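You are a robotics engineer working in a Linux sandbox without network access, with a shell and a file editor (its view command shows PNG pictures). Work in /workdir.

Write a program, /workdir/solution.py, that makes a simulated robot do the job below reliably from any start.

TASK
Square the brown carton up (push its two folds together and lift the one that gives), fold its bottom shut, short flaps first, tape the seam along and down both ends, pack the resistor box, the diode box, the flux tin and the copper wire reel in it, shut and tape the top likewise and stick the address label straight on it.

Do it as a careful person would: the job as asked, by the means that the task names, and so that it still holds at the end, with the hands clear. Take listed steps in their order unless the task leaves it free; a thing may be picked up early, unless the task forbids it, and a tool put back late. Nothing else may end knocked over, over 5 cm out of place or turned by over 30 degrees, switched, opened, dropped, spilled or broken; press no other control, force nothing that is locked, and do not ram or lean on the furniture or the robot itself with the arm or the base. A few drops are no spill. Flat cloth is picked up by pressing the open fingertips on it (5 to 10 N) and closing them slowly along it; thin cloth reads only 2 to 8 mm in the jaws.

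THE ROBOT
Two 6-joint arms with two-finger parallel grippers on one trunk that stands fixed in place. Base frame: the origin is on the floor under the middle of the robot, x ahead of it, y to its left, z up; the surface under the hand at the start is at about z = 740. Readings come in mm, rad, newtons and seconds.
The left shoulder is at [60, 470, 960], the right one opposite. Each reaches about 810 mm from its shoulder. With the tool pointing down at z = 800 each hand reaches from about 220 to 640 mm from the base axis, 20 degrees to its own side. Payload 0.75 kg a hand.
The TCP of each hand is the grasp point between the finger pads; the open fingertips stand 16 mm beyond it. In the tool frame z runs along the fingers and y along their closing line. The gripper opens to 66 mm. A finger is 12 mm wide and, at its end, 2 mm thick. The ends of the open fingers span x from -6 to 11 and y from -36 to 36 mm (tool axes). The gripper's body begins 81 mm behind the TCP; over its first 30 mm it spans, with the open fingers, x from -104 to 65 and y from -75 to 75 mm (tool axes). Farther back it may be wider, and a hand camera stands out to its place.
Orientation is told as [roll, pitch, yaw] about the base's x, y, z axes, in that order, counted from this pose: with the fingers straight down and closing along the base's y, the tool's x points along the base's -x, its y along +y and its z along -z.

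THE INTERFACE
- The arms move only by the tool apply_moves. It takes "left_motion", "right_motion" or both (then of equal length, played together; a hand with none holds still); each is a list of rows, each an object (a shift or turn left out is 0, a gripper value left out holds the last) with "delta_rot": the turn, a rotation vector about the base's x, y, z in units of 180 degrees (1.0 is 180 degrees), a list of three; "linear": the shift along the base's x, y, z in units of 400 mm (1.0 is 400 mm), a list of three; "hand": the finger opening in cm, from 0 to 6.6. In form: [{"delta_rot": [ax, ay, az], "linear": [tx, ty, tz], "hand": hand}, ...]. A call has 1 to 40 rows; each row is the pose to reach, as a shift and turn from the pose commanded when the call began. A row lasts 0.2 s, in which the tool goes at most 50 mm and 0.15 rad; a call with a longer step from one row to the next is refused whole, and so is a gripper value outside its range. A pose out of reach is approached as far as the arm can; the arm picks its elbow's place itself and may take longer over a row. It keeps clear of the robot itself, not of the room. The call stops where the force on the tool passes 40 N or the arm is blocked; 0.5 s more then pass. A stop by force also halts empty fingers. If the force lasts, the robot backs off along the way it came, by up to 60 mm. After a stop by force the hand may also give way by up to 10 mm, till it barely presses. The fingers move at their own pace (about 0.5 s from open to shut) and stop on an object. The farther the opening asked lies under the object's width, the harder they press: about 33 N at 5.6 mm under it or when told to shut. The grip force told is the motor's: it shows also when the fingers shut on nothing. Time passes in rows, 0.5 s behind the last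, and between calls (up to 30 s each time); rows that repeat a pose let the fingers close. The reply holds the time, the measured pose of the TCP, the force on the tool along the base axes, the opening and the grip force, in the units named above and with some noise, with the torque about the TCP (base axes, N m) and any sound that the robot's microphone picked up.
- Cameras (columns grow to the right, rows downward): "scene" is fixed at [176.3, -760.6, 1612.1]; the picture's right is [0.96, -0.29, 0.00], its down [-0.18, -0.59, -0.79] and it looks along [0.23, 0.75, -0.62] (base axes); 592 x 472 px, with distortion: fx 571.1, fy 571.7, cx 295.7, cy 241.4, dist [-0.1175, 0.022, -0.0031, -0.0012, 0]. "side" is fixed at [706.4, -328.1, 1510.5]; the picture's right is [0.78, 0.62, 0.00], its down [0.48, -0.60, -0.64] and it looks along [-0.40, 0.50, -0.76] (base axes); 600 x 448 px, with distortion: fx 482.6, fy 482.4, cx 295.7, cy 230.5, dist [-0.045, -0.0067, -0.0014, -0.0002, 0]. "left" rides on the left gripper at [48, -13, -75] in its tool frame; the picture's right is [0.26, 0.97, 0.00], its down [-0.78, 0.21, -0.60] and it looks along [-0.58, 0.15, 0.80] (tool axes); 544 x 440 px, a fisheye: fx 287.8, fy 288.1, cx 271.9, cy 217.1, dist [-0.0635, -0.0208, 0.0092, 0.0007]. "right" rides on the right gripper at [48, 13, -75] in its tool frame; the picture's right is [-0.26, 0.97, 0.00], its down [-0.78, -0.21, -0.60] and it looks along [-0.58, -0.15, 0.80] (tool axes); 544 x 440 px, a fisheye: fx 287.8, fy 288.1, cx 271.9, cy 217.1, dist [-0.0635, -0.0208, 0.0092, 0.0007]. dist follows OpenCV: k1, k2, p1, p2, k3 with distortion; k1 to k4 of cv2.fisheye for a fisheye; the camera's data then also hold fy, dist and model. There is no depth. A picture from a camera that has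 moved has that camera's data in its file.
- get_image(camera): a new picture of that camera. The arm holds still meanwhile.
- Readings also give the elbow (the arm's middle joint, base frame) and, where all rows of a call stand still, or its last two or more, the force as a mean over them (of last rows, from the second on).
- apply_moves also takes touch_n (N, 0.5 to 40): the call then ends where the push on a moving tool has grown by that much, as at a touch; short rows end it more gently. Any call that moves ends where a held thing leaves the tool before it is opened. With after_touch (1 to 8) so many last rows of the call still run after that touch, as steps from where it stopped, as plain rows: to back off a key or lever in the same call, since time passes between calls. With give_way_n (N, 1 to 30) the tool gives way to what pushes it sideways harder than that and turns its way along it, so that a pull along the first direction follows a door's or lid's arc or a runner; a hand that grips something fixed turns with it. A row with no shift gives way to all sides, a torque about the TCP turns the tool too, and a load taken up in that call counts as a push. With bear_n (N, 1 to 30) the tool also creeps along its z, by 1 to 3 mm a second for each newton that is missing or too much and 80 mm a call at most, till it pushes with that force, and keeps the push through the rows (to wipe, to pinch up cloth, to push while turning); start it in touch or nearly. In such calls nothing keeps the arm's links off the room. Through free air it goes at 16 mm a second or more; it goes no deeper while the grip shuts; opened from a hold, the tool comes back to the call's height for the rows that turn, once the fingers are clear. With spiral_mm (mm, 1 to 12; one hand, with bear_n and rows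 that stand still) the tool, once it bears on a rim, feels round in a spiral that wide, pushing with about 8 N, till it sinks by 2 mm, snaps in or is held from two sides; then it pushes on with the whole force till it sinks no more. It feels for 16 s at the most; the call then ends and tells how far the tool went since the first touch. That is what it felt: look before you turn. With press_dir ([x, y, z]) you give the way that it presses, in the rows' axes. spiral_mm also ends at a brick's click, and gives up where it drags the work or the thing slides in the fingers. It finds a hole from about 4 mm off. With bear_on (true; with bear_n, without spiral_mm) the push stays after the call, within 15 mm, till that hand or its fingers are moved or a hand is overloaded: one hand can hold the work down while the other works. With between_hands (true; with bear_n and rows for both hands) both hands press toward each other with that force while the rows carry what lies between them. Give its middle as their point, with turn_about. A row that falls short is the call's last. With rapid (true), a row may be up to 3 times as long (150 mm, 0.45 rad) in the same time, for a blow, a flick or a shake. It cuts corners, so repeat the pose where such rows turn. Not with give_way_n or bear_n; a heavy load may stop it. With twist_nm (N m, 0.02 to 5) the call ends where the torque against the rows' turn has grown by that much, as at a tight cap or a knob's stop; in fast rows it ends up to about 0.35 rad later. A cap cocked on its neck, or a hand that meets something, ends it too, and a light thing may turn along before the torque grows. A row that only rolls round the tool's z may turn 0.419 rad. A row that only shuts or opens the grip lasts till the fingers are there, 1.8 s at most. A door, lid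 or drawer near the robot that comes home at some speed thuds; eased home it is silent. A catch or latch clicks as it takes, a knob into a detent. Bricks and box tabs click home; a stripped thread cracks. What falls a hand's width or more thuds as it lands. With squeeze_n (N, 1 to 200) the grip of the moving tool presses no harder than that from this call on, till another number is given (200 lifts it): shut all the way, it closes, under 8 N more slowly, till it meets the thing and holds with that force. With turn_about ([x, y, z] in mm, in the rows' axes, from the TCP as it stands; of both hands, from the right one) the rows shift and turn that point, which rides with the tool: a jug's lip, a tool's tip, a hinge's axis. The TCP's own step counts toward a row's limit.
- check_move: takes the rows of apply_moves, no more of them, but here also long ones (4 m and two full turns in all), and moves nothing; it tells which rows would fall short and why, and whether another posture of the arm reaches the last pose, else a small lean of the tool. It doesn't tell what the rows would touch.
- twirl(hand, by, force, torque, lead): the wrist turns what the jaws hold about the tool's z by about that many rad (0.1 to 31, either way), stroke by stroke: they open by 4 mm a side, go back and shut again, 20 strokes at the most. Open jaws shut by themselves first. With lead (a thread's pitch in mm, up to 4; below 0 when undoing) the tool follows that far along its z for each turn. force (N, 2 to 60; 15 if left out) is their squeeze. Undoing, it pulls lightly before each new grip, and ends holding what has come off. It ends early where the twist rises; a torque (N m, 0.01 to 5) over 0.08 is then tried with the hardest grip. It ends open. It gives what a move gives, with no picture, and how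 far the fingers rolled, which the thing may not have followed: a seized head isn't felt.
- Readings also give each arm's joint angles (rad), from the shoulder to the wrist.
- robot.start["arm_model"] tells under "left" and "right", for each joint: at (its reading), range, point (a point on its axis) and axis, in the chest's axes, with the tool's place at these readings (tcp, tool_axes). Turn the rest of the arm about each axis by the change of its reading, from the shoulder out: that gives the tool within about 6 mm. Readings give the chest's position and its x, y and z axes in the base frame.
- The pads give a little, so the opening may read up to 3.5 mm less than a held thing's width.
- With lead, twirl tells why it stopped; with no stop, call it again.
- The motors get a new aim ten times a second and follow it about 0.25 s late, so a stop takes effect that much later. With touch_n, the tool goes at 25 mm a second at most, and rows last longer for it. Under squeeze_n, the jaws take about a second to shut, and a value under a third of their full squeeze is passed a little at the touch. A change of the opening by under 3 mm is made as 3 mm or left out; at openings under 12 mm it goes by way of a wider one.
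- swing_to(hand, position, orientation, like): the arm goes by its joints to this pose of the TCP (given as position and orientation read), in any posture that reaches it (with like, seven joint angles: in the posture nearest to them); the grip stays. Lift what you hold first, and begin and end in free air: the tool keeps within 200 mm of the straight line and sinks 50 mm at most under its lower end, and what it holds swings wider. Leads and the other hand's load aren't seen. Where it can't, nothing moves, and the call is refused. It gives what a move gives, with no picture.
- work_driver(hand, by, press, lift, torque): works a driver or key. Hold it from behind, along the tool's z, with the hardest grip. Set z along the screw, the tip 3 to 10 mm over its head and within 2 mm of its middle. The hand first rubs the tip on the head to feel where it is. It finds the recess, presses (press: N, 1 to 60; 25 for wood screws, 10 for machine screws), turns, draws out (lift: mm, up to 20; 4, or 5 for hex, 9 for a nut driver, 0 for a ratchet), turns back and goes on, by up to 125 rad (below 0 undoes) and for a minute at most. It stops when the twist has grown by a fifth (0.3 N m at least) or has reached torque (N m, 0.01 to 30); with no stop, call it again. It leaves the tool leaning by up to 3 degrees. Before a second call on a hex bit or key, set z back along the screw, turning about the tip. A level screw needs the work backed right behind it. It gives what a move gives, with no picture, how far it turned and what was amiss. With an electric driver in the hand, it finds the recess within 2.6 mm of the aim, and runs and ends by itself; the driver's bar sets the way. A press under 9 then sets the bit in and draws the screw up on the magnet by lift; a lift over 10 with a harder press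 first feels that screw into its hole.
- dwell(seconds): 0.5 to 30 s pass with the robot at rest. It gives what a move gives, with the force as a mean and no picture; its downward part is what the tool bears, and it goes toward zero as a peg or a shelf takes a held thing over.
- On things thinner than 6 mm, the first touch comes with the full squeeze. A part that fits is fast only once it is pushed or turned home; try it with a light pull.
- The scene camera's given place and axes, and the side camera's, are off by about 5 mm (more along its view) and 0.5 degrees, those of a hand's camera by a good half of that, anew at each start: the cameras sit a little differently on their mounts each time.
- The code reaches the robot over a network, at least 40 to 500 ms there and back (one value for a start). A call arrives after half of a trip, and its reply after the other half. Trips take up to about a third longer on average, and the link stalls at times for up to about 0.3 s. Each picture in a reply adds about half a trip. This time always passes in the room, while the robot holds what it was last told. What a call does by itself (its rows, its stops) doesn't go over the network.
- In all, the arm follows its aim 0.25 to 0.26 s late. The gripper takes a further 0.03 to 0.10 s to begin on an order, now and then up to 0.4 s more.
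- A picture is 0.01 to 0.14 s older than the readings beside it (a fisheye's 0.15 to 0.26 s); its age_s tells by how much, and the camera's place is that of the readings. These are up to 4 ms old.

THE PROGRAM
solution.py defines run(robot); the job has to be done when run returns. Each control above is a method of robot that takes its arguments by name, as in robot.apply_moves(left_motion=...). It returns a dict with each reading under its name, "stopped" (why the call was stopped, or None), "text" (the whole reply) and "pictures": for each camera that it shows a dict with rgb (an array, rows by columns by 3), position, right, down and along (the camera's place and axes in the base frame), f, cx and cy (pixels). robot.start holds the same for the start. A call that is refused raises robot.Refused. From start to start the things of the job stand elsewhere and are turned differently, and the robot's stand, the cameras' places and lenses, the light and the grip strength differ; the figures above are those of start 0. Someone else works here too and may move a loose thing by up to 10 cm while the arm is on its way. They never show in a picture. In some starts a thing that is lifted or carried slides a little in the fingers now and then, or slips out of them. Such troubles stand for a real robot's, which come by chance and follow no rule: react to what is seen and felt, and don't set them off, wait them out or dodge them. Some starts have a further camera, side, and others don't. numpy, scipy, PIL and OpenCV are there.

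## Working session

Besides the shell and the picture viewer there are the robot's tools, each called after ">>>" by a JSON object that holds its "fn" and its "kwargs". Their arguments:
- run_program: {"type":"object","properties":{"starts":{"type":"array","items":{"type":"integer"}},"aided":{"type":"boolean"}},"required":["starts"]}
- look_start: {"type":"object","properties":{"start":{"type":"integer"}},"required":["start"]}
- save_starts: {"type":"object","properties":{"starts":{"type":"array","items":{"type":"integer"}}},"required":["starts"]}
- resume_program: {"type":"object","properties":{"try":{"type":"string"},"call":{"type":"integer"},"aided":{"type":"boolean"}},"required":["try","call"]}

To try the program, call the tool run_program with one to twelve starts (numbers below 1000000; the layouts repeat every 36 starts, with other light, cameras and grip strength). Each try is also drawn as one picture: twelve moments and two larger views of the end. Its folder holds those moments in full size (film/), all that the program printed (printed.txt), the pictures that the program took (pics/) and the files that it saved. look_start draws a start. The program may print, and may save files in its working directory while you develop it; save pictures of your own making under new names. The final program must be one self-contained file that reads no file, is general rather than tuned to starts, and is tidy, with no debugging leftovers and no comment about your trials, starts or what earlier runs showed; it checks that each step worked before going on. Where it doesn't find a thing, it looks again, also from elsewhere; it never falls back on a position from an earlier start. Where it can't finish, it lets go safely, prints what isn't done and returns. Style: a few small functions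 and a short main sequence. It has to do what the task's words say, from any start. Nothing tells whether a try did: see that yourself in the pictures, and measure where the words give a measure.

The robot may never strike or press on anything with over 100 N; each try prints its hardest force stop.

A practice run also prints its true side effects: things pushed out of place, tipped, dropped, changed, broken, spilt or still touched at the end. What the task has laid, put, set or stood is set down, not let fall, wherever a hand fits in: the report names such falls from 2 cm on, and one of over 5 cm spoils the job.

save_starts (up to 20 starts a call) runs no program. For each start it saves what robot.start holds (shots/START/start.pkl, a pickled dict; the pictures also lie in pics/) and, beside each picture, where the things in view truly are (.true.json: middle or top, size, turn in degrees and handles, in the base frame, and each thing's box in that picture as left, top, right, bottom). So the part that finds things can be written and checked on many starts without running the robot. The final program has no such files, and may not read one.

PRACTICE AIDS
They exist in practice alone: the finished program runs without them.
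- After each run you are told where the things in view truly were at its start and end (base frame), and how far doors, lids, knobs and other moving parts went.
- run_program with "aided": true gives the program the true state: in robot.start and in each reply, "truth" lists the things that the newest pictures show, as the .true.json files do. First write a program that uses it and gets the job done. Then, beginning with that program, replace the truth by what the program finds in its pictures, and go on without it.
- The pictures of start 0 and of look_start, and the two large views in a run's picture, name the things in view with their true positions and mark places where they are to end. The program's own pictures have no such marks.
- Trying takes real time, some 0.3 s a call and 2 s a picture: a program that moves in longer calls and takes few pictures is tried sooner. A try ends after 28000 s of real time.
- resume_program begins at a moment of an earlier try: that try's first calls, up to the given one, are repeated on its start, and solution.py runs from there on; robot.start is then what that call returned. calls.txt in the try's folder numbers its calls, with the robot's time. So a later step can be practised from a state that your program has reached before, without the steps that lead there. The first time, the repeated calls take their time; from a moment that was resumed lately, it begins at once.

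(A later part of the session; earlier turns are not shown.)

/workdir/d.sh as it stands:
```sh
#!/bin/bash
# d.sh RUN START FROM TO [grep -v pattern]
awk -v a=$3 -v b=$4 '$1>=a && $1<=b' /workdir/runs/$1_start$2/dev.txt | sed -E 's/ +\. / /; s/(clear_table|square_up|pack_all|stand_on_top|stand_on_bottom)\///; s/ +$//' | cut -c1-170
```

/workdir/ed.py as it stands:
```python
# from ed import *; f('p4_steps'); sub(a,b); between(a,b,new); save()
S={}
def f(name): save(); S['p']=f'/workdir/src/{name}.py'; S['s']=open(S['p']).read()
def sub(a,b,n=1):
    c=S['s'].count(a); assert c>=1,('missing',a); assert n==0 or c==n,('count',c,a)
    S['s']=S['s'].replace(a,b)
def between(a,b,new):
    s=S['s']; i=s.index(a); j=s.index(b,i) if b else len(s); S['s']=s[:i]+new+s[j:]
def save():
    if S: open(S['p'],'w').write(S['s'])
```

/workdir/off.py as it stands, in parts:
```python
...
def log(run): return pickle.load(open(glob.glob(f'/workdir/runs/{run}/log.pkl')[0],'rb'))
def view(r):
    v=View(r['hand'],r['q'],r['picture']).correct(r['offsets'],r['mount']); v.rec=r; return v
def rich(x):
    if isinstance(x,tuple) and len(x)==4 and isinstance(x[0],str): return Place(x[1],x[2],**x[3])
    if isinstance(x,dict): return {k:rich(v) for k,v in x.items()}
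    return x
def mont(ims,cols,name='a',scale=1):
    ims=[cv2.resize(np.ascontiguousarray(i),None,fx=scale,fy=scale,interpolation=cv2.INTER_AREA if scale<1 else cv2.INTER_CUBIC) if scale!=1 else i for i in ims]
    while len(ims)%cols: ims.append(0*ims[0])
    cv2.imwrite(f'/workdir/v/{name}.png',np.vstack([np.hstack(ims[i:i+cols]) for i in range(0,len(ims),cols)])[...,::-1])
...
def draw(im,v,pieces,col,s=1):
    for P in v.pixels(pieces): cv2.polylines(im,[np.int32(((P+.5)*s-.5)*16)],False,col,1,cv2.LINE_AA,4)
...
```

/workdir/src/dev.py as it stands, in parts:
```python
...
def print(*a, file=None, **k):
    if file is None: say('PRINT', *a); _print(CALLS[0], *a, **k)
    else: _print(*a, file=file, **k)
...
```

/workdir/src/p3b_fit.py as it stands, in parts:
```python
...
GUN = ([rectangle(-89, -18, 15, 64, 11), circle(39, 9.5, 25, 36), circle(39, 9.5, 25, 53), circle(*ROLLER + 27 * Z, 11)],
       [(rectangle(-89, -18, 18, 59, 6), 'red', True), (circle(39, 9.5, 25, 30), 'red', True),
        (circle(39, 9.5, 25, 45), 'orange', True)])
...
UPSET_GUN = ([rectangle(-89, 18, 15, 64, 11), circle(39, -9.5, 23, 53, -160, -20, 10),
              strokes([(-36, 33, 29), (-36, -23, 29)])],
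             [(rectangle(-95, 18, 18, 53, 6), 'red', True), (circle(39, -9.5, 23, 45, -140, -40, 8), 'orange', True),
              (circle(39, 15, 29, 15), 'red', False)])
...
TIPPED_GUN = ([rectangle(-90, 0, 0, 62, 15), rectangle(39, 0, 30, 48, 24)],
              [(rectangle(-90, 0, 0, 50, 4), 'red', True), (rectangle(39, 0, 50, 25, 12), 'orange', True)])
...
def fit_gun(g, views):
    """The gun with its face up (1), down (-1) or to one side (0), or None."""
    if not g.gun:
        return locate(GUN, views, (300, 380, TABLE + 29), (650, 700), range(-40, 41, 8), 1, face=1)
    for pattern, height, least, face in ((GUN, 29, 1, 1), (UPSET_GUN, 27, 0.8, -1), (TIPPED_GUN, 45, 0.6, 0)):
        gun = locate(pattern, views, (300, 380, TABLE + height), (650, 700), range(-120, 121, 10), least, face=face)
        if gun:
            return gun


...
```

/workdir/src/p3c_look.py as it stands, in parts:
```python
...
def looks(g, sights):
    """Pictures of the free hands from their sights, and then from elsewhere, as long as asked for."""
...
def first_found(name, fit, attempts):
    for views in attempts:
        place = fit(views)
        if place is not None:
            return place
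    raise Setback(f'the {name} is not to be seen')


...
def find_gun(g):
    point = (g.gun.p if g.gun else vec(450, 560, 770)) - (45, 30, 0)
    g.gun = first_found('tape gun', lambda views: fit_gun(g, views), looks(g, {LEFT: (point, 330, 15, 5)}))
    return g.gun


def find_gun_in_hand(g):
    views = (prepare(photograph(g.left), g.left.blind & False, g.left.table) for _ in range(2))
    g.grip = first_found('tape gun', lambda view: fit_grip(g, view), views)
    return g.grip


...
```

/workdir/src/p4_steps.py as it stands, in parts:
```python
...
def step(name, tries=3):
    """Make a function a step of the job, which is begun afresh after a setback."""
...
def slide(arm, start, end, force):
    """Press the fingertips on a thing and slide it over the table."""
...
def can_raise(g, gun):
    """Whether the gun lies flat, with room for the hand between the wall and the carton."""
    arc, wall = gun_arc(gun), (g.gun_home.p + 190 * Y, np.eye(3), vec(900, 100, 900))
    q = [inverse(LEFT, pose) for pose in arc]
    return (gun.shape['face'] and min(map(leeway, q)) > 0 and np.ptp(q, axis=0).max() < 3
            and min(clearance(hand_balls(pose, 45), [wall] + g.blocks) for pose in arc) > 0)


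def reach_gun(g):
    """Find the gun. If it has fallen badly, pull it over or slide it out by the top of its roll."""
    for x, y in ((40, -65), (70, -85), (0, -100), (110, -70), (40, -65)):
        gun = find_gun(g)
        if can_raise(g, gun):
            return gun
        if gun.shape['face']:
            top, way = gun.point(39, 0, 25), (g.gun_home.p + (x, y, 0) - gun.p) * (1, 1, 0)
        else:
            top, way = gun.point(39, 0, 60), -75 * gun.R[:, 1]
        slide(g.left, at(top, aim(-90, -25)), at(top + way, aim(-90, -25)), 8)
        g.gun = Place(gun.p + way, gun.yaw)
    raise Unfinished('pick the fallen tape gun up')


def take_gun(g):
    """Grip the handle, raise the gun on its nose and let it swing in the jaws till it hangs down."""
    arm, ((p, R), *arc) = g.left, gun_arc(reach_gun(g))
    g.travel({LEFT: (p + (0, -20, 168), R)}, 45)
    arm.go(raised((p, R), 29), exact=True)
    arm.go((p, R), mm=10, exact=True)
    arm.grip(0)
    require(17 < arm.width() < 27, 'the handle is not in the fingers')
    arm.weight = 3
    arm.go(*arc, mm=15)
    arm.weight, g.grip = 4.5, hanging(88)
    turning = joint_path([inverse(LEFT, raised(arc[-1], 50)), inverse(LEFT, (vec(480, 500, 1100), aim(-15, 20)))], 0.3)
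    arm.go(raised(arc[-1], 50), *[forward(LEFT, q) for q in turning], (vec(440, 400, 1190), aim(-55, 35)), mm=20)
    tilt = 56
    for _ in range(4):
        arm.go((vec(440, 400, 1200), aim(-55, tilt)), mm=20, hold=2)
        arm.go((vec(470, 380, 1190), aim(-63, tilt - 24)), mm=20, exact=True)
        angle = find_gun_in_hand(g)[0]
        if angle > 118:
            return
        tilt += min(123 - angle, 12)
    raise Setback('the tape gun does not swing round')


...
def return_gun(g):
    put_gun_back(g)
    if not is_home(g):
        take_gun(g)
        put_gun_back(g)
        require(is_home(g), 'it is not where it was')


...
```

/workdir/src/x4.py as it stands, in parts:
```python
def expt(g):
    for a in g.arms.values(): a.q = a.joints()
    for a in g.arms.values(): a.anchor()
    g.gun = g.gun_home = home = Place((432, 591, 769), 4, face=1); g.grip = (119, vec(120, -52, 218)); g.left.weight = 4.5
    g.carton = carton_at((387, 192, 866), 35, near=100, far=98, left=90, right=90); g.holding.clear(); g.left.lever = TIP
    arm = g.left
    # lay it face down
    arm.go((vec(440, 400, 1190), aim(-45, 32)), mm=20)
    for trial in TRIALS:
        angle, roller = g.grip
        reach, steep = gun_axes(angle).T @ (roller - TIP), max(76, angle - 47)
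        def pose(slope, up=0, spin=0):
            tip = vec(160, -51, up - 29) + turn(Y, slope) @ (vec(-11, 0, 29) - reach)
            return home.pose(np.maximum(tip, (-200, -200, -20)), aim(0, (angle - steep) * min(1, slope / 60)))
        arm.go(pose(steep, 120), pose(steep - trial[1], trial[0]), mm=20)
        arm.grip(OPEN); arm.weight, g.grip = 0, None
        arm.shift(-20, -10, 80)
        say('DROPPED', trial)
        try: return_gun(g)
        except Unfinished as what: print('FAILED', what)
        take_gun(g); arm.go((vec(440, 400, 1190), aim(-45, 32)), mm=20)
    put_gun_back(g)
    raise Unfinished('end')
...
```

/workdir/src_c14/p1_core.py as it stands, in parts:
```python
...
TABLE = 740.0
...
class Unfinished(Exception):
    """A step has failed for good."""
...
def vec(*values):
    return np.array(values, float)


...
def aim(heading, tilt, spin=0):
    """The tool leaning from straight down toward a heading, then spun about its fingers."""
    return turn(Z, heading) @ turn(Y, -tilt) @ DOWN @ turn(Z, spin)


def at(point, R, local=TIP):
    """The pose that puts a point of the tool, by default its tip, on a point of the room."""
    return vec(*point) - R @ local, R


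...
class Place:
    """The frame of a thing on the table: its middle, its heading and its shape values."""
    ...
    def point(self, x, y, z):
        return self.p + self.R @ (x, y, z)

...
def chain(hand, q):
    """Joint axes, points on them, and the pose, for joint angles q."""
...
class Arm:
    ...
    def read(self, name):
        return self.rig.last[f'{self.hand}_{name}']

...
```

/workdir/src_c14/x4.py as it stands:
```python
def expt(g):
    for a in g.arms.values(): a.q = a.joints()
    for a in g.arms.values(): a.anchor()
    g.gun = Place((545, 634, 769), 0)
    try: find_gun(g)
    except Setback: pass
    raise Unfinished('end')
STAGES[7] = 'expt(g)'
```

```bash
cd /workdir && ./d.sh 104 11 0 560 | grep -v "withdraw\|find_gun t\|take_gun t.* e-\?[0-3],-\?[0-3],-\?[0-3] " | cut -c1-150 | head -90
cat > t37.py <<'E'
from off import *
L=log(sys.argv[1]); ims=[]
for e in [e for e in L if e['kind']=='gun'][int(sys.argv[2]):int(sys.argv[3])]:
    v=view(e['views'][0]); im=v.rgb.copy(); b=rich(e['got'])
    if b: draw(im,v,b.p+np.vstack({1:GUN,-1:UPSET_GUN,0:TIPPED_GUN}[b.shape['face']][0])@b.R.T,(0,255,0))
    cv2.putText(im,str(e['call']),(10,40),0,1.2,(255,255,0),2); ims.append(im)
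mont(ims,5,scale=.5)
E
python3 t37.py 104_start11 0 15
```

```text
361 STAGE 7 expt(g) t841
362  t842 l 446,393,1179 e0,0,0 F3,0,0 w22
363  t842 r 287,-302,1026 e0,0,0 F0,-1,0 w20
364  t843 l 447,393,1179 e0,1,-3 F-5,0,-9 w22
365  t847 l 527,599,1036 e-3,0,3 F6,2,-2 w22
366  t849 l 527,599,1044 e-2,-1,-5 F5,2,1 w66
367  t850 l 506,590,1118 e-1,-2,1 F0,0,-2 w66
367 DROPPED (60, 10)
370 return_gun/is_home/find_gun gun TRUE 485,446,769 y39 t0 GOT None q28 2.4s
373 return_gun/is_home/find_gun gun TRUE 485,446,769 y39 t0 GOT 482,445,769 y38 f1 q132 1.2s
376 return_gun/take_gun/reach_gun/find_gun gun TRUE 485,446,769 y39 t0 GOT 482,444,769 y39 f1 q147 1.2s
377 return_gun/take_gun/reach_gun/slide t865 r 290,-300,1031 e0,0,-1 F-4,-1,-2 w20
378 return_gun/take_gun/reach_gun/slide t868 l 511,469,901 e1,-1,-2 F-6,1,0 w20
379 return_gun/take_gun/reach_gun/slide t870 l 509,470,815 e3,-1,-1 F1,0,2 w20
380 return_gun/take_gun/reach_gun/slide t871 l 512,468,812 e0,1,2 F-6,2,1 w20
381 return_gun/take_gun/reach_gun/slide t871 l 511,468,813 e1,0,1 F0,0,-3 w20
382 return_gun/take_gun/reach_gun/slide t873 l 511,468,796 e1,1,-2 F-4,-3,16 w20
383 return_gun/take_gun/reach_gun/slide t876 l 503,553,797 e-1,-2,-3 F5,-5,6 w20
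384 return_gun/take_gun/reach_gun/slide t877 l 503,553,894 e0,-2,0 F0,0,-4 w20
387 return_gun/take_gun/reach_gun/find_gun gun TRUE 478,532,769 y40 t0 GOT 476,530,769 y40 f1 q148 1.2s
396 return_gun/take_gun t903 l 450,390,1187 e-3,-1,4 F6,0,0 w22
400 return_gun/take_gun/find_gun_in_hand grip TRUE a105 65,-36,239 GOT a105 63,-33,242 q111 0.2s
401 return_gun/take_gun t910 l 450,389,1189 e-2,-1,5 F5,2,-2 w22
405 return_gun/take_gun/find_gun_in_hand grip TRUE a124 139,-34,207 GOT a125 138,-34,208 q119 0.2s
406 return_gun/put_gun_back t915 l 475,370,1233 e0,1,0 F-5,0,-9 w22
407 return_gun/put_gun_back t916 l 450,393,1175 e-3,0,2 F5,1,0 w22
409 return_gun/put_gun_back/find_gun_in_hand grip TRUE a124 140,-33,206 GOT a125 138,-33,207 q119 0.2s
410 return_gun/put_gun_back t921 l 574,583,1015 e0,1,-2 F0,-1,-2 w22
411 return_gun/put_gun_back t922 l 575,584,1013 e-1,-1,0 F-5,-2,-5 w22
412 return_gun/put_gun_back t924 l 575,585,984 e-1,-2,0 F0,0,4 w22
413 return_gun/put_gun_back t933 l 354,568,809 e-5,-1,-35 F-5,0,1 w22
414 return_gun/put_gun_back t935 l 348,567,775 e-1,0,-2 F-3,-2,0 w22
415 return_gun/put_gun_back t936 l 347,567,774 e0,0,-1 F-4,-1,0 w45
416 return_gun/put_gun_back t938 l 347,558,921 e0,-1,2 F0,0,-3 w45
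419 return_gun/is_home/find_gun gun TRUE 435,585,769 y4 t0 GOT 432,583,769 y4 f1 q150 1.4s
422 take_gun/reach_gun/find_gun gun TRUE 435,585,769 y4 t0 GOT 432,583,769 y4 f1 q149 1.3s
433 take_gun t965 l 448,393,1173 e-3,-1,4 F1,-1,-7 w22
434 take_gun t967 l 449,390,1187 e-2,0,4 F6,0,-1 w22
438 take_gun/find_gun_in_hand grip TRUE a106 68,-35,239 GOT a107 68,-33,241 q112 0.2s
439 take_gun t973 l 450,389,1190 e-2,-1,4 F5,1,-3 w22
443 take_gun/find_gun_in_hand grip TRUE a123 134,-37,212 GOT a124 135,-33,215 q122 0.2s
444  t979 l 449,394,1172 e-3,0,5 F6,0,-3 w22
445  t983 l 545,582,1017 e-2,-2,1 F3,0,-3 w22
446  t984 l 545,583,1017 e-2,-2,2 F2,0,-1 w66
447  t985 l 524,572,1097 e-1,-2,1 F0,0,-3 w66
447 DROPPED (30, 5)
450 return_gun/is_home/find_gun gun TRUE 426,441,769 y-16 t0 GOT None q39 2.9s
453 return_gun/is_home/find_gun gun TRUE 426,441,769 y-16 t0 GOT 424,443,769 y-15 f1 q141 1.4s
456 return_gun/take_gun/reach_gun/find_gun gun TRUE 426,441,769 y-16 t0 GOT 424,440,769 y-15 f1 q143 1.5s
467 return_gun/take_gun t1021 l 450,390,1187 e-2,-1,4 F6,1,0 w22
471 return_gun/take_gun/find_gun_in_hand grip TRUE a102 60,-35,241 GOT a102 59,-33,243 q95 0.2s
472 return_gun/take_gun t1028 l 450,388,1189 e-2,0,5 F6,1,-2 w22
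477 return_gun/take_gun/find_gun_in_hand grip TRUE a116 115,-35,220 GOT a116 114,-33,221 q122 0.2s
478 return_gun/take_gun t1035 l 451,389,1190 e-2,-1,5 F6,1,-2 w22
481 return_gun/take_gun/find_gun_in_hand grip TRUE a119 128,-37,212 GOT a120 128,-33,215 q112 0.2s
482 return_gun/put_gun_back t1039 l 477,367,1224 e-2,1,0 F-5,-1,-9 w22
483 return_gun/put_gun_back t1040 l 449,394,1174 e-3,-1,3 F6,1,0 w22
485 return_gun/put_gun_back/find_gun_in_hand grip TRUE a119 130,-33,213 GOT a121 131,-33,212 q119 0.2s
486 return_gun/put_gun_back t1045 l 572,584,1016 e1,-1,-2 F0,0,-1 w22
487 return_gun/put_gun_back t1046 l 574,585,1014 e-1,-2,-1 F-6,-1,-6 w22
488 return_gun/put_gun_back t1047 l 573,584,1013 e0,-1,0 F4,2,-4 w22
489 return_gun/put_gun_back t1049 l 571,583,984 e1,0,0 F1,0,3 w22
490 return_gun/put_gun_back t1058 l 353,567,809 e-5,0,-29 F-6,0,1 w22
491 return_gun/put_gun_back t1059 l 347,567,780 e0,0,0 F-4,-1,2 w22
492 return_gun/put_gun_back t1061 l 347,567,780 e0,0,0 F-3,0,0 w45
493 return_gun/put_gun_back t1063 l 348,558,929 e-1,-1,1 F1,1,-4 w45
496 return_gun/is_home/find_gun gun TRUE 435,587,769 y4 t0 GOT 433,585,769 y4 f1 q153 1.4s
499 take_gun/reach_gun/find_gun gun TRUE 435,587,769 y4 t0 GOT 433,586,769 y5 f1 q157 1.4s
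501 take_gun t1075 l 346,558,794 e0,1,-4 F2,0,3 w45
509 take_gun t1091 l 447,394,1173 e-2,-1,4 F2,1,-8 w22
510 take_gun t1092 l 450,390,1187 e-3,-1,4 F6,1,0 w22
516 take_gun/find_gun_in_hand grip TRUE a108 77,-35,237 GOT a109 76,-33,239 q118 0.2s
517 take_gun t1100 l 449,388,1190 e0,0,4 F6,1,-1 w22
518 take_gun t1102 l 476,370,1182 e-1,0,-4 F-4,0,-8 w22
521 take_gun/find_gun_in_hand grip TRUE a121 125,-35,217 GOT a121 124,-34,220 q122 0.2s
522  t1106 l 447,393,1172 e-1,1,5 F5,1,-2 w22
523  t1110 l 499,578,1049 e-1,0,3 F6,1,-3 w22
524  t1111 l 499,579,1057 e0,0,-4 F3,0,0 w66
525  t1112 l 477,569,1131 e1,-1,2 F1,0,-3 w66
525 DROPPED (80, 15)
528 return_gun/is_home/find_gun gun TRUE 534,479,769 y88 t0 GOT None q37 2.9s
531 return_gun/is_home/find_gun gun TRUE 534,479,769 y88 t0 GOT None q34 3.0s
534 return_gun/is_home/find_gun gun TRUE 534,479,769 y88 t0 GOT None q37 3.1s
537 return_gun/take_gun/reach_gun/find_gun gun TRUE 534,479,769 y88 t0 GOT None q37 3.0s
540 return_gun/take_gun/reach_gun/find_gun gun TRUE 534,479,769 y88 t0 GOT None q36 2.9s
543 return_gun/take_gun/reach_gun/find_gun gun TRUE 534,479,769 y88 t0 GOT None q35 3.1s
543 PRINT put the tape gun back: the tape gun is not to be seen
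550 return_gun/is_home/find_gun gun TRUE 534,479,769 y88 t0 GOT None q37 3.0s
553 return_gun/is_home/find_gun gun TRUE 534,479,769 y88 t0 GOT None q35 2.9s
556 return_gun/is_home/find_gun gun TRUE 534,479,769 y88 t0 GOT None q36 2.8s
```

View /workdir/v/a.png

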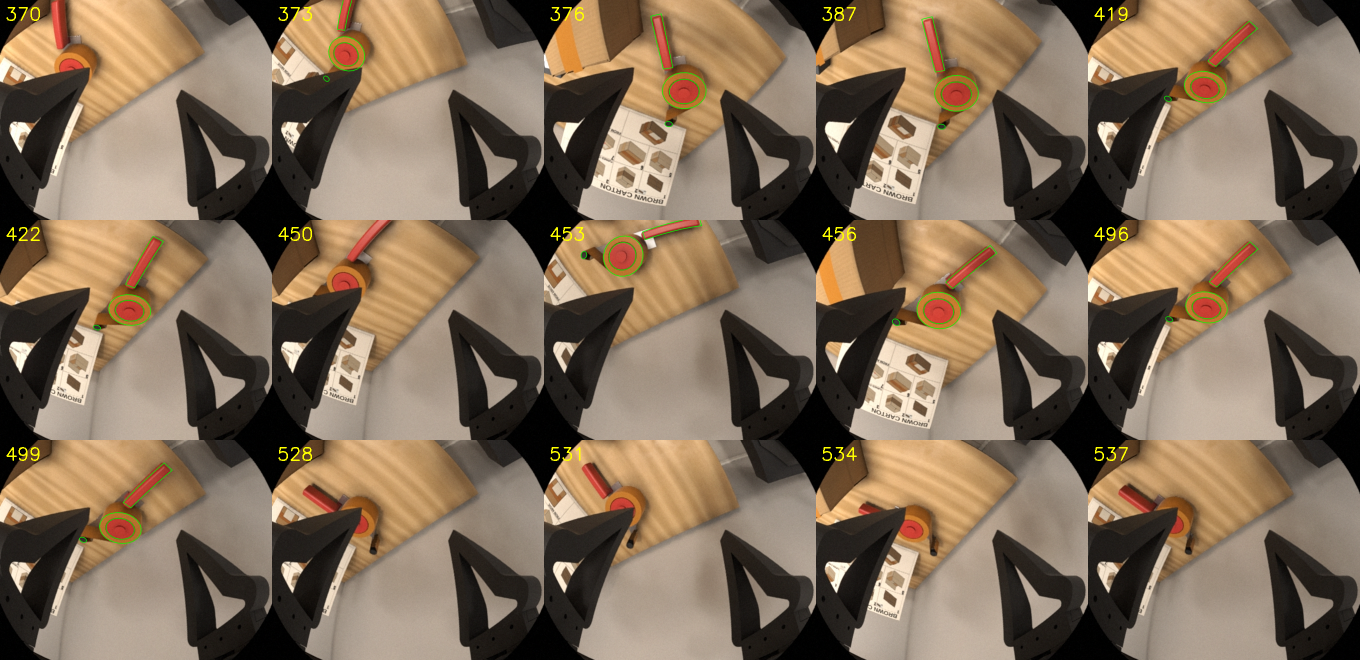

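```bash
cd /workdir && cat > ed2.py <<'E'
from ed import *
f('p3c_look')
between("def find_gun(", "def find_gun_in_hand(", '''def find_gun(g):
    near = g.gun.p if g.gun else vec(450, 560, 770)
    attempts = (looks(g, {LEFT: (near + aside, 330, 15, 5)}) for aside in ((-45, -30, 0), (40, -140, 0)))
    g.gun = first_found('tape gun', lambda views: fit_gun(g, views), itertools.chain.from_iterable(attempts))
    return g.gun


''')
save()
E
python3 ed2.py
sed -i 's/^TRIALS = .*/TRIALS = [(80, 15), (80, 5), (50, 0), (70, 20), (100, 8)]/' src/x4.py
python3 mk.py quit=9 resume=096_start11:7 x=x4
```

```text
resume 096_start11 call 361
```

>>> {"fn": "resume_program", "kwargs": {"try": "096_start11", "call": 435, "aided": true}}

```text
start 11: the program ran to its end; ended at 1299 s after 274 calls; force stops 0; side effects: none; picture: runs/105_start11/film.png
truly, at the start (base frame, mm): resistor box middle [330.0, 131.0, 755.0], turned -6.0 degrees; brown carton inside top [471.0, 393.0, 818.0], turned -90.0 degrees; diode box middle [440.0, 62.0, 754.0], turned 129.0 degrees; flux tin middle [408.0, -56.0, 753.0], turned -114.0 degrees; copper wire reel middle [310.0, -6.0, 756.0], turned -13.0 degrees; address label middle [550.0, 47.0, 815.0], turned -80.0 degrees; black banana plug middle [329.0, -142.0, 746.0], turned 90.0 degrees; blue banana plug middle [391.0, -139.0, 746.0], turned 90.0 degrees; green banana plug middle [298.0, -175.0, 746.0], turned 90.0 degrees; red banana plug middle [360.0, -177.0, 746.0], turned 90.0 degrees; yellow banana plug middle [422.0, -173.0, 746.0], turned 90.0 degrees; brown carton front bottom flap middle [426.0, 392.0, 742.0], turned to 0.0 degrees (shut 90.0, open 0.0); brown carton right bottom flap middle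 [432.0, 207.0, 744.0], turned to -0.0 degrees (shut 90.0, open 0.0); brown carton left bottom flap middle [430.0, 428.0, 748.0], turned to 0.0 degrees (shut 90.0, open 0.0); brown carton back bottom flap middle [427.0, 243.0, 751.0], turned to 0.0 degrees (shut 90.0, open 0.0); label feeder middle [575.0, 51.0, 777.0], turned -80.0 degrees
truly, at the end (base frame, mm): brown carton middle [424.0, 126.0, 866.0], turned 35.0 degrees; resistor box middle [338.0, -75.0, 755.0], turned 0.0 degrees; brown carton inside top [380.0, 189.0, 911.0], turned 35.0 degrees; diode box middle [449.0, -4.0, 754.0], turned 150.0 degrees; flux tin middle [481.0, -78.0, 753.0], turned -55.0 degrees; copper wire reel middle [310.0, -6.0, 756.0], turned -13.0 degrees; address label middle [550.0, 47.0, 815.0], turned -80.0 degrees; brown carton right bottom flap middle [442.0, 235.0, 910.0], turned to 95.4 degrees (shut 90.0, open 0.0); brown carton right wall middle [474.0, 255.0, 866.0], turned to 87.4 degrees (shut 90.0, open 0.0); brown carton front bottom flap middle [402.0, 158.0, 917.0], turned to 90.6 degrees (shut 90.0, open 0.0); brown carton back bottom flap middle [363.0, 225.0, 917.0], turned to 90.2 degrees (shut 90.0, open 0.0); brown carton back wall middle [341.0, 256.0, 866.0], turned to 92.6 degrees (shut 90.0, open 0.0); brown carton left bottom flap middle [323.0, 147.0, 906.0], turned to 100.4 degrees (shut 90.0, open 0.0); brown carton right top flap middle [474.0, 255.0, 782.0], turned to 0.4 degrees (shut 90.0, open 0.0); red tape gun middle [588.0, 352.0, 789.0], turned 7.0 degrees; brown carton front top flap middle [424.0, 127.0, 778.0], turned to 1.3 degrees (shut 90.0, open 0.0)
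truly, parts that move: brown carton front bottom flap turns from 90 (shut) to 0 (open) degrees: 0 at the start, 0 to 90.6 on the way, 90.6 at the end; brown carton right bottom flap turns from 90 (shut) to 0 (open) degrees: -0 at the start, -0 to 95.4 on the way, 95.4 at the end; brown carton left bottom flap turns from 90 (shut) to 0 (open) degrees: 0 at the start, 0 to 100.4 on the way, 100.4 at the end; brown carton back bottom flap turns from 90 (shut) to 0 (open) degrees: 0 at the start, 0 to 90.2 on the way, 90.2 at the end; brown carton right wall turns from 90 (shut) to 0 (open) degrees: 87.4 at the start, 87.4 to 87.4 on the way, 87.4 at the end; brown carton back wall turns from 90 (shut) to 0 (open) degrees: 92.6 at the start, 92.6 to 92.6 on the way, 92.6 at the end; brown carton back top flap turns from 90 (shut) to 0 (open) degrees: -0.8 at the start, -0.8 to -0.8 on the way, -0.8 at the end; brown carton right top flap turns from 90 (shut) to 0 (open) degrees: 0 at the start, 0 to 0.4 on the way, 0.4 at the end
383 put the tape gun back: stopped in row 6 (left hand): the held thing left the tool; the commanded pose is now the measured one
513 put the tape gun back: the tape gun is not to be seen
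561 put the tape gun back: the tape gun is not to be seen
609 put the tape gun back: the tape gun is not to be seen
613 FAILED put the tape gun back
635 Not done: the tape gun is not to be seen stage 7
```

```bash
cd /workdir && ./d.sh 105 11 0 2000 | grep "DROPPED\|gun TRUE\|PRINT\|stopped\|slide.*79[0-9] \|slide.*8[45][0-9] " | sed 's/return_gun/rg/; s/take_gun.reach_gun/tr/' | cut -c1-150 | head -70
```

```text
367 DROPPED (80, 15)
370 rg/is_home/find_gun gun TRUE 447,494,769 y8 t0 GOT 444,494,769 y8 f1 q116 1.3s
373 rg/tr/find_gun gun TRUE 447,494,769 y8 t0 GOT 445,493,769 y9 f1 q151 1.4s
381 rg/take_gun t870 l 385,464,828 e150,23,119 F0,-1,0 w0 stopped in row 6 (left hand): the held thing left the tool; the commanded pose is now the me
383 PRINT put the tape gun back: stopped in row 6 (left hand): the held thing left the tool; the commanded pose is now the measured one
392 rg/is_home/find_gun gun TRUE 453,498,769 y4 t0 GOT 450,496,769 y4 f1 q156 1.4s
395 rg/tr/find_gun gun TRUE 453,498,769 y4 t0 GOT 450,496,769 y4 f1 q153 1.3s
430 rg/is_home/find_gun gun TRUE 439,586,769 y6 t0 GOT 436,584,769 y6 f1 q156 1.5s
433 tr/find_gun gun TRUE 439,586,769 y6 t0 GOT 436,585,769 y6 f1 q160 1.4s
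455 DROPPED (80, 5)
458 rg/is_home/find_gun gun TRUE 445,603,789 y28 t90 GOT 456,613,785 y30 f0 q121 2.8s
461 rg/tr/find_gun gun TRUE 445,603,789 y28 t90 GOT 452,609,785 y30 f0 q107 3.0s
464 rg/tr/slide t1005 l 485,630,846 e1,-1,-1 F1,-2,17 w20
465 rg/tr/slide t1008 l 525,563,846 e-2,1,-1 F-6,4,10 w20
469 rg/tr/find_gun gun TRUE 488,537,789 y27 t90 GOT 490,539,785 y27 f0 q101 3.1s
472 rg/tr/slide t1024 l 523,557,845 e2,0,0 F0,-1,14 w20
473 rg/tr/slide t1027 l 560,488,845 e-1,2,0 F-8,4,8 w20
477 rg/tr/find_gun gun TRUE 527,471,789 y26 t90 GOT 529,472,785 y27 f0 q99 3.1s
481 rg/tr/slide t1044 l 563,491,845 e1,-1,0 F-1,-2,16 w20
482 rg/tr/slide t1047 l 599,422,845 e-2,1,0 F-9,6,8 w20
486 rg/tr/find_gun gun TRUE 564,404,789 y26 t90 GOT 567,406,785 y27 f0 q96 3.0s
489 rg/tr/slide t1063 l 600,424,844 e1,-1,1 F4,-4,18 w20
490 rg/tr/slide t1066 l 626,362,845 e-4,0,-2 F-5,7,8 w20
494 rg/tr/find_gun gun TRUE 588,352,789 y7 t90 GOT None q40 3.0s
497 rg/tr/find_gun gun TRUE 588,352,789 y7 t90 GOT None q42 2.8s
500 rg/tr/find_gun gun TRUE 588,352,789 y7 t90 GOT None q37 3.0s
505 rg/tr/find_gun gun TRUE None GOT None q40 3.1s
510 rg/tr/find_gun gun TRUE None GOT None q15 2.6s
513 rg/tr/find_gun gun TRUE 588,352,789 y7 t90 GOT None q32 3.1s
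513 PRINT put the tape gun back: the tape gun is not to be seen
520 rg/is_home/find_gun gun TRUE 588,352,789 y7 t90 GOT None q40 3.0s
523 rg/is_home/find_gun gun TRUE 588,352,789 y7 t90 GOT None q40 2.9s
526 rg/is_home/find_gun gun TRUE 588,352,789 y7 t90 GOT None q33 2.9s
531 rg/is_home/find_gun gun TRUE None GOT None q40 2.9s
536 rg/is_home/find_gun gun TRUE None GOT None q14 3.0s
539 rg/is_home/find_gun gun TRUE 588,352,789 y7 t90 GOT None q42 3.0s
542 rg/tr/find_gun gun TRUE 588,352,789 y7 t90 GOT None q42 3.0s
545 rg/tr/find_gun gun TRUE 588,352,789 y7 t90 GOT None q43 2.8s
548 rg/tr/find_gun gun TRUE 588,352,789 y7 t90 GOT None q32 2.7s
553 rg/tr/find_gun gun TRUE None GOT None q40 2.9s
558 rg/tr/find_gun gun TRUE None GOT None q12 2.8s
561 rg/tr/find_gun gun TRUE 588,352,789 y7 t90 GOT None q36 2.9s
561 PRINT put the tape gun back: the tape gun is not to be seen
568 rg/is_home/find_gun gun TRUE 588,352,789 y7 t90 GOT None q41 3.0s
571 rg/is_home/find_gun gun TRUE 588,352,789 y7 t90 GOT None q44 3.0s
574 rg/is_home/find_gun gun TRUE 588,352,789 y7 t90 GOT None q33 3.0s
579 rg/is_home/find_gun gun TRUE None GOT None q41 2.9s
584 rg/is_home/find_gun gun TRUE None GOT None q14 2.8s
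587 rg/is_home/find_gun gun TRUE 588,352,789 y7 t90 GOT None q41 2.9s
590 rg/tr/find_gun gun TRUE 588,352,789 y7 t90 GOT None q40 2.8s
593 rg/tr/find_gun gun TRUE 588,352,789 y7 t90 GOT None q42 3.0s
596 rg/tr/find_gun gun TRUE 588,352,789 y7 t90 GOT None q33 2.9s
601 rg/tr/find_gun gun TRUE None GOT None q40 2.8s
606 rg/tr/find_gun gun TRUE None GOT None q16 2.6s
609 rg/tr/find_gun gun TRUE 588,352,789 y7 t90 GOT None q43 2.8s
609 PRINT put the tape gun back: the tape gun is not to be seen
613 PRINT FAILED put the tape gun back
616 tr/find_gun gun TRUE 588,352,789 y7 t90 GOT None q41 2.7s
619 tr/find_gun gun TRUE 588,352,789 y7 t90 GOT None q41 2.7s
622 tr/find_gun gun TRUE 588,352,789 y7 t90 GOT None q33 2.8s
627 tr/find_gun gun TRUE None GOT None q40 2.8s
632 tr/find_gun gun TRUE None GOT None q12 2.7s
635 tr/find_gun gun TRUE 588,352,789 y7 t90 GOT None q42 2.7s
635 PRINT Not done: the tape gun is not to be seen stage 7
```

```bash
cd /workdir && cat > ed2.py <<'E'
from ed import *
f('p4_steps')
between("def reach_gun(", "def take_gun(", '''def reach_gun(g):
    """Find the gun. If it has fallen badly, slide it out by the top of its roll or push it off its edge."""
    home, R = g.gun_home.p, aim(-90, -25)
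    for x, y in ((40, -55), (40, -65), (70, -85), (0, -100), (110, -70), (40, -65)):
        gun = find_gun(g)
        if can_raise(g, gun):
            return gun
        spot, way, force = gun.point(39, 0, 25 if gun.shape['face'] else 60), (home + (x, y, 0) - gun.p) * (1, 1, 0), 8
        if not gun.shape['face'] and spot[1] < home[1]:
            spot, way, force = gun.point(39, 42, 42), -85 * gun.R[:, 1], 0
        slide(g.left, at(spot, R), at(spot + way, R), force)
        g.gun = Place(gun.p + way, gun.yaw)
    raise Unfinished('pick the fallen tape gun up')


''')
f('p3b_fit')
sub("(300, 380, TABLE + height)","(300, 330, TABLE + height)")
save()
E
python3 ed2.py; grep -n "^45[5-8] " runs/105_start11/dev.txt | cut -c1-120; sed -n '90,100p' runs/105_start11/calls.txt | cut -c1-140; wc -l runs/105_start11/calls.txt
```

```text
86:455    .  t987 l 523,571,1143 e-1,-1,1 F0,0,-3 w66  
87:455 DROPPED (80, 5)
88:456    . return_gun/is_home/find_gun t989 l 313,512,980 e-1,-3,2 F5,1,0 w66  
89:458 return_gun/is_home/find_gun gun TRUE 445,603,789 y28 t90 GOT 456,613,785 y30 f0 q121 2.8s
90 175.1 s dwell
91 175.1 s get_image
92 203.7 s apply_moves
93 205.9 s apply_moves
94 206.9 s dwell
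95 207.0 s get_image
96 210.4 s apply_moves
97 211.4 s apply_moves
98 212.3 s apply_moves
99 213.7 s apply_moves
100 215.1 s apply_moves
709 runs/105_start11/calls.txt
```

```bash
cd /workdir && sed -i 's/^TRIALS = .*/TRIALS = [(80, 5), (50, 0), (80, 2), (70, 20), (100, 8)]/' src/x4.py && python3 - <<'E'
s=open('/workdir/src/x4.py').read()
s=s.replace("""        try: return_gun(g)
        except Unfinished as what: print('FAILED', what)
        take_gun(g); arm""","""        return_gun(g)
        step('take')(take_gun)(g); arm""")
open('/workdir/src/x4.py','w').write(s)
E
python3 mk.py quit=3 resume=096_start11:7 x=x4
cat > gl.sh <<'E'
#!/bin/bash
./d.sh $1 ${2:-11} 0 3000 | grep "DROPPED\|gun TRUE\|PRINT\|stopped\|slide.*79[0-9] \|slide.*8[2-5][0-9] " | sed 's/return_gun/rg/; s/take_gun.reach_gun/tr/' | cut -c1-120 | head -60
E
chmod +x gl.sh
```

```text
resume 096_start11 call 361
```

>>> {"fn": "resume_program", "kwargs": {"try": "096_start11", "call": 435, "aided": true}}

```text
start 11: the program ran to its end; ended at 1602 s after 438 calls; force stops 0; side effects: none; picture: runs/106_start11/film.png
truly, at the start (base frame, mm): resistor box middle [330.0, 131.0, 755.0], turned -6.0 degrees; brown carton inside top [471.0, 393.0, 818.0], turned -90.0 degrees; diode box middle [440.0, 62.0, 754.0], turned 129.0 degrees; flux tin middle [408.0, -56.0, 753.0], turned -114.0 degrees; copper wire reel middle [310.0, -6.0, 756.0], turned -13.0 degrees; address label middle [550.0, 47.0, 815.0], turned -80.0 degrees; black banana plug middle [329.0, -142.0, 746.0], turned 90.0 degrees; blue banana plug middle [391.0, -139.0, 746.0], turned 90.0 degrees; green banana plug middle [298.0, -175.0, 746.0], turned 90.0 degrees; red banana plug middle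 [360.0, -177.0, 746.0], turned 90.0 degrees; yellow banana plug middle [422.0, -173.0, 746.0], turned 90.0 degrees; brown carton front bottom flap middle [426.0, 392.0, 742.0], turned to 0.0 degrees (shut 90.0, open 0.0); brown carton right bottom flap middle [432.0, 207.0, 744.0], turned to -0.0 degrees (shut 90.0, open 0.0); brown carton left bottom flap middle [430.0, 428.0, 748.0], turned to 0.0 degrees (shut 90.0, open 0.0); brown carton back bottom flap middle [427.0, 243.0, 751.0], turned to 0.0 degrees (shut 90.0, open 0.0); label feeder middle [575.0, 51.0, 777.0], turned -80.0 degrees
truly, at the end (base frame, mm): brown carton middle [426.0, 128.0, 866.0], turned 34.0 degrees; resistor box middle [338.0, -75.0, 755.0], turned 0.0 degrees; brown carton inside top [382.0, 191.0, 911.0], turned 34.0 degrees; diode box middle [449.0, -4.0, 754.0], turned 150.0 degrees; flux tin middle [481.0, -78.0, 753.0], turned -55.0 degrees; copper wire reel middle [310.0, -6.0, 756.0], turned -13.0 degrees; address label middle [550.0, 47.0, 815.0], turned -80.0 degrees; red tape gun middle [438.0, 588.0, 769.0], turned 4.0 degrees; brown carton back wall middle [345.0, 258.0, 866.0], turned to 92.6 degrees (shut 90.0, open 0.0); green banana plug middle [298.0, -175.0, 746.0], turned 90.0 degrees; red banana plug middle [360.0, -177.0, 746.0], turned 90.0 degrees; brown carton back bottom flap middle [366.0, 227.0, 917.0], turned to 90.2 degrees (shut 90.0, open 0.0); brown carton right wall middle [477.0, 256.0, 866.0], turned to 87.4 degrees (shut 90.0, open 0.0); brown carton right bottom flap middle [445.0, 236.0, 910.0], turned to 95.4 degrees (shut 90.0, open 0.0); brown carton back top flap middle [344.0, 259.0, 778.0], turned to -0.8 degrees (shut 90.0, open 0.0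); black banana plug middle [329.0, -142.0, 746.0], turned 90.0 degrees
truly, parts that move: brown carton front bottom flap turns from 90 (shut) to 0 (open) degrees: 0 at the start, 0 to 90.6 on the way, 90.6 at the end; brown carton right bottom flap turns from 90 (shut) to 0 (open) degrees: -0 at the start, -0 to 95.4 on the way, 95.4 at the end; brown carton left bottom flap turns from 90 (shut) to 0 (open) degrees: 0 at the start, 0 to 100.4 on the way, 100.4 at the end; brown carton back bottom flap turns from 90 (shut) to 0 (open) degrees: 0 at the start, 0 to 90.2 on the way, 90.2 at the end; brown carton right wall turns from 90 (shut) to 0 (open) degrees: 87.4 at the start, 87.4 to 87.4 on the way, 87.4 at the end; brown carton back wall turns from 90 (shut) to 0 (open) degrees: 92.6 at the start, 92.6 to 92.6 on the way, 92.6 at the end; brown carton back top flap turns from 90 (shut) to 0 (open) degrees: -0.8 at the start, -0.8 to -0.8 on the way, -0.8 at the end; brown carton right top flap turns from 90 (shut) to 0 (open) degrees: 0 at the start, 0 to 0 on the way, 0 at the end
523 put the tape gun back: stopped in row 12 (left hand): the held thing left the tool; the commanded pose is now the measured one
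641 take: stopped in row 7 (left hand): the held thing left the tool; the commanded pose is now the measured one
799 Not done: end stage 7
```

```bash
cd /workdir && ./gl.sh 106
```

```text
367 DROPPED (80, 5)
370 rg/is_home/find_gun gun TRUE 501,490,769 y29 t0 GOT None q21 3.1s
373 rg/is_home/find_gun gun TRUE 501,490,769 y29 t0 GOT 497,488,769 y28 f1 q104 1.5s
376 rg/tr/find_gun gun TRUE 501,490,769 y29 t0 GOT 498,489,769 y29 f1 q146 1.5s
409 rg/is_home/find_gun gun TRUE 435,588,769 y5 t0 GOT 433,586,769 y6 f1 q152 1.6s
412 tr/find_gun gun TRUE 435,588,769 y5 t0 GOT 432,586,769 y6 f1 q155 1.6s
436 DROPPED (50, 0)
439 rg/is_home/find_gun gun TRUE 433,507,769 y-35 t0 GOT 431,507,769 y-34 f1 q122 1.6s
442 rg/tr/find_gun gun TRUE 433,507,769 y-35 t0 GOT 432,506,769 y-34 f1 q141 1.7s
474 rg/is_home/find_gun gun TRUE 438,586,769 y5 t0 GOT 435,584,769 y6 f1 q154 1.6s
477 tr/find_gun gun TRUE 438,586,769 y5 t0 GOT 435,585,769 y6 f1 q159 1.4s
500 DROPPED (80, 2)
503 rg/is_home/find_gun gun TRUE 421,606,789 y24 t90 GOT 415,609,785 y28 f0 q106 3.3s
506 rg/tr/find_gun gun TRUE 421,606,789 y24 t90 GOT 429,614,785 y26 f0 q109 3.3s
510 rg/tr/slide t1096 l 464,630,846 e0,1,-1 F1,-2,17 w20
511 rg/tr/slide t1099 l 506,545,835 e1,8,10 F-6,0,1 w20
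515 rg/tr/find_gun gun TRUE 454,550,769 y7 t0 GOT 451,549,769 y8 f1 q151 1.6s
521 rg/take_gun t1117 l 445,529,897 e99,13,51 F1,0,2 w0 stopped in row 12 (left hand): the held thing left the tool; the
523 PRINT put the tape gun back: stopped in row 12 (left hand): the held thing left the tool; the commanded pose is now 
530 rg/is_home/find_gun gun TRUE 477,528,769 y13 t0 GOT 475,528,769 y13 f1 q154 1.6s
533 rg/tr/find_gun gun TRUE 477,528,769 y13 t0 GOT 475,527,769 y13 f1 q153 1.6s
569 rg/is_home/find_gun gun TRUE 436,587,769 y5 t0 GOT 433,585,769 y6 f1 q154 1.6s
572 tr/find_gun gun TRUE 436,587,769 y5 t0 GOT 433,585,769 y6 f1 q153 1.6s
595 DROPPED (70, 20)
598 rg/is_home/find_gun gun TRUE 406,551,769 y4 t0 GOT 404,550,769 y4 f1 q158 1.6s
601 rg/tr/find_gun gun TRUE 406,551,769 y4 t0 GOT 404,551,769 y4 f1 q159 1.6s
630 rg/is_home/find_gun gun TRUE 437,587,769 y5 t0 GOT 434,586,769 y5 f1 q154 1.6s
633 tr/find_gun gun TRUE 437,587,769 y5 t0 GOT 435,586,769 y5 f1 q156 1.6s
639 take_gun t1311 l 385,562,846 e141,12,101 F1,0,0 w0 stopped in row 7 (left hand): the held thing left the tool; the c
641 PRINT take: stopped in row 7 (left hand): the held thing left the tool; the commanded pose is now the measured one
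652 tr/find_gun gun TRUE 442,571,769 y5 t0 GOT 439,570,769 y5 f1 q156 1.4s
675 DROPPED (100, 8)
678 rg/is_home/find_gun gun TRUE 519,462,789 y130 t90 GOT None q27 3.1s
681 rg/is_home/find_gun gun TRUE 519,462,789 y130 t90 GOT None q47 3.2s
684 rg/is_home/find_gun gun TRUE 519,462,789 y130 t90 GOT None q27 3.0s
687 rg/is_home/find_gun gun TRUE 519,462,789 y130 t90 GOT 525,458,785 y126 f0 q64 3.2s
690 rg/tr/find_gun gun TRUE 519,462,789 y130 t90 GOT 521,463,785 y127 f0 q70 3.1s
692 rg/tr/slide t1403 l 463,470,848 e1,0,-1 F1,0,1 w20
693 rg/tr/slide t1404 l 466,470,846 e-2,0,1 F-5,2,1 w20
694 rg/tr/slide t1405 l 463,470,844 e1,0,3 F7,-1,-2 w20
695 rg/tr/slide t1406 l 463,469,849 e1,1,-2 F2,0,-3 w20
696 rg/tr/slide t1407 l 467,469,840 e-3,1,-13 F-4,-2,18 w19
697 rg/tr/slide t1410 l 535,518,840 e-2,2,-13 F-9,-2,12 w19
701 rg/tr/find_gun gun TRUE 589,511,789 y129 t90 GOT 597,509,785 y128 f0 q65 3.5s
703 rg/tr/slide t1425 l 538,514,848 e2,0,-1 F1,0,2 w20
704 rg/tr/slide t1426 l 541,514,846 e-1,0,1 F-6,1,1 w20
705 rg/tr/slide t1427 l 545,516,842 e-5,-2,-15 F-1,-3,22 w19
706 rg/tr/slide t1430 l 612,566,842 e-4,0,-15 F-11,-2,11 w20
710 rg/tr/find_gun gun TRUE 655,551,789 y110 t90 GOT None q55 3.1s
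713 rg/tr/find_gun gun TRUE 655,551,789 y110 t90 GOT None q56 3.1s
716 rg/tr/find_gun gun TRUE 655,551,789 y110 t90 GOT 642,557,785 y109 f0 q64 3.0s
720 rg/tr/slide t1461 l 628,594,845 e1,0,0 F1,0,15 w20
721 rg/tr/slide t1465 l 481,540,835 e8,3,10 F7,0,-2 w20
727 rg/tr/find_gun gun TRUE None GOT 622,548,767 y117 f-1 q95 2.4s
765 rg/is_home/find_gun gun TRUE 438,587,769 y3 t0 GOT 435,586,769 y4 f1 q154 1.5s
768 tr/find_gun gun TRUE 438,587,769 y3 t0 GOT 435,586,769 y4 f1 q153 1.5s
799 PRINT Not done: end stage 7
```

```bash
cd /workdir && sed -i 's/gun.point(39, 42, 42), -85/gun.point(39, 46, 42), -90/' src/p4_steps.py && cp -r src src_c15 && python3 mk.py quit=8
```

```text
(no output)
```

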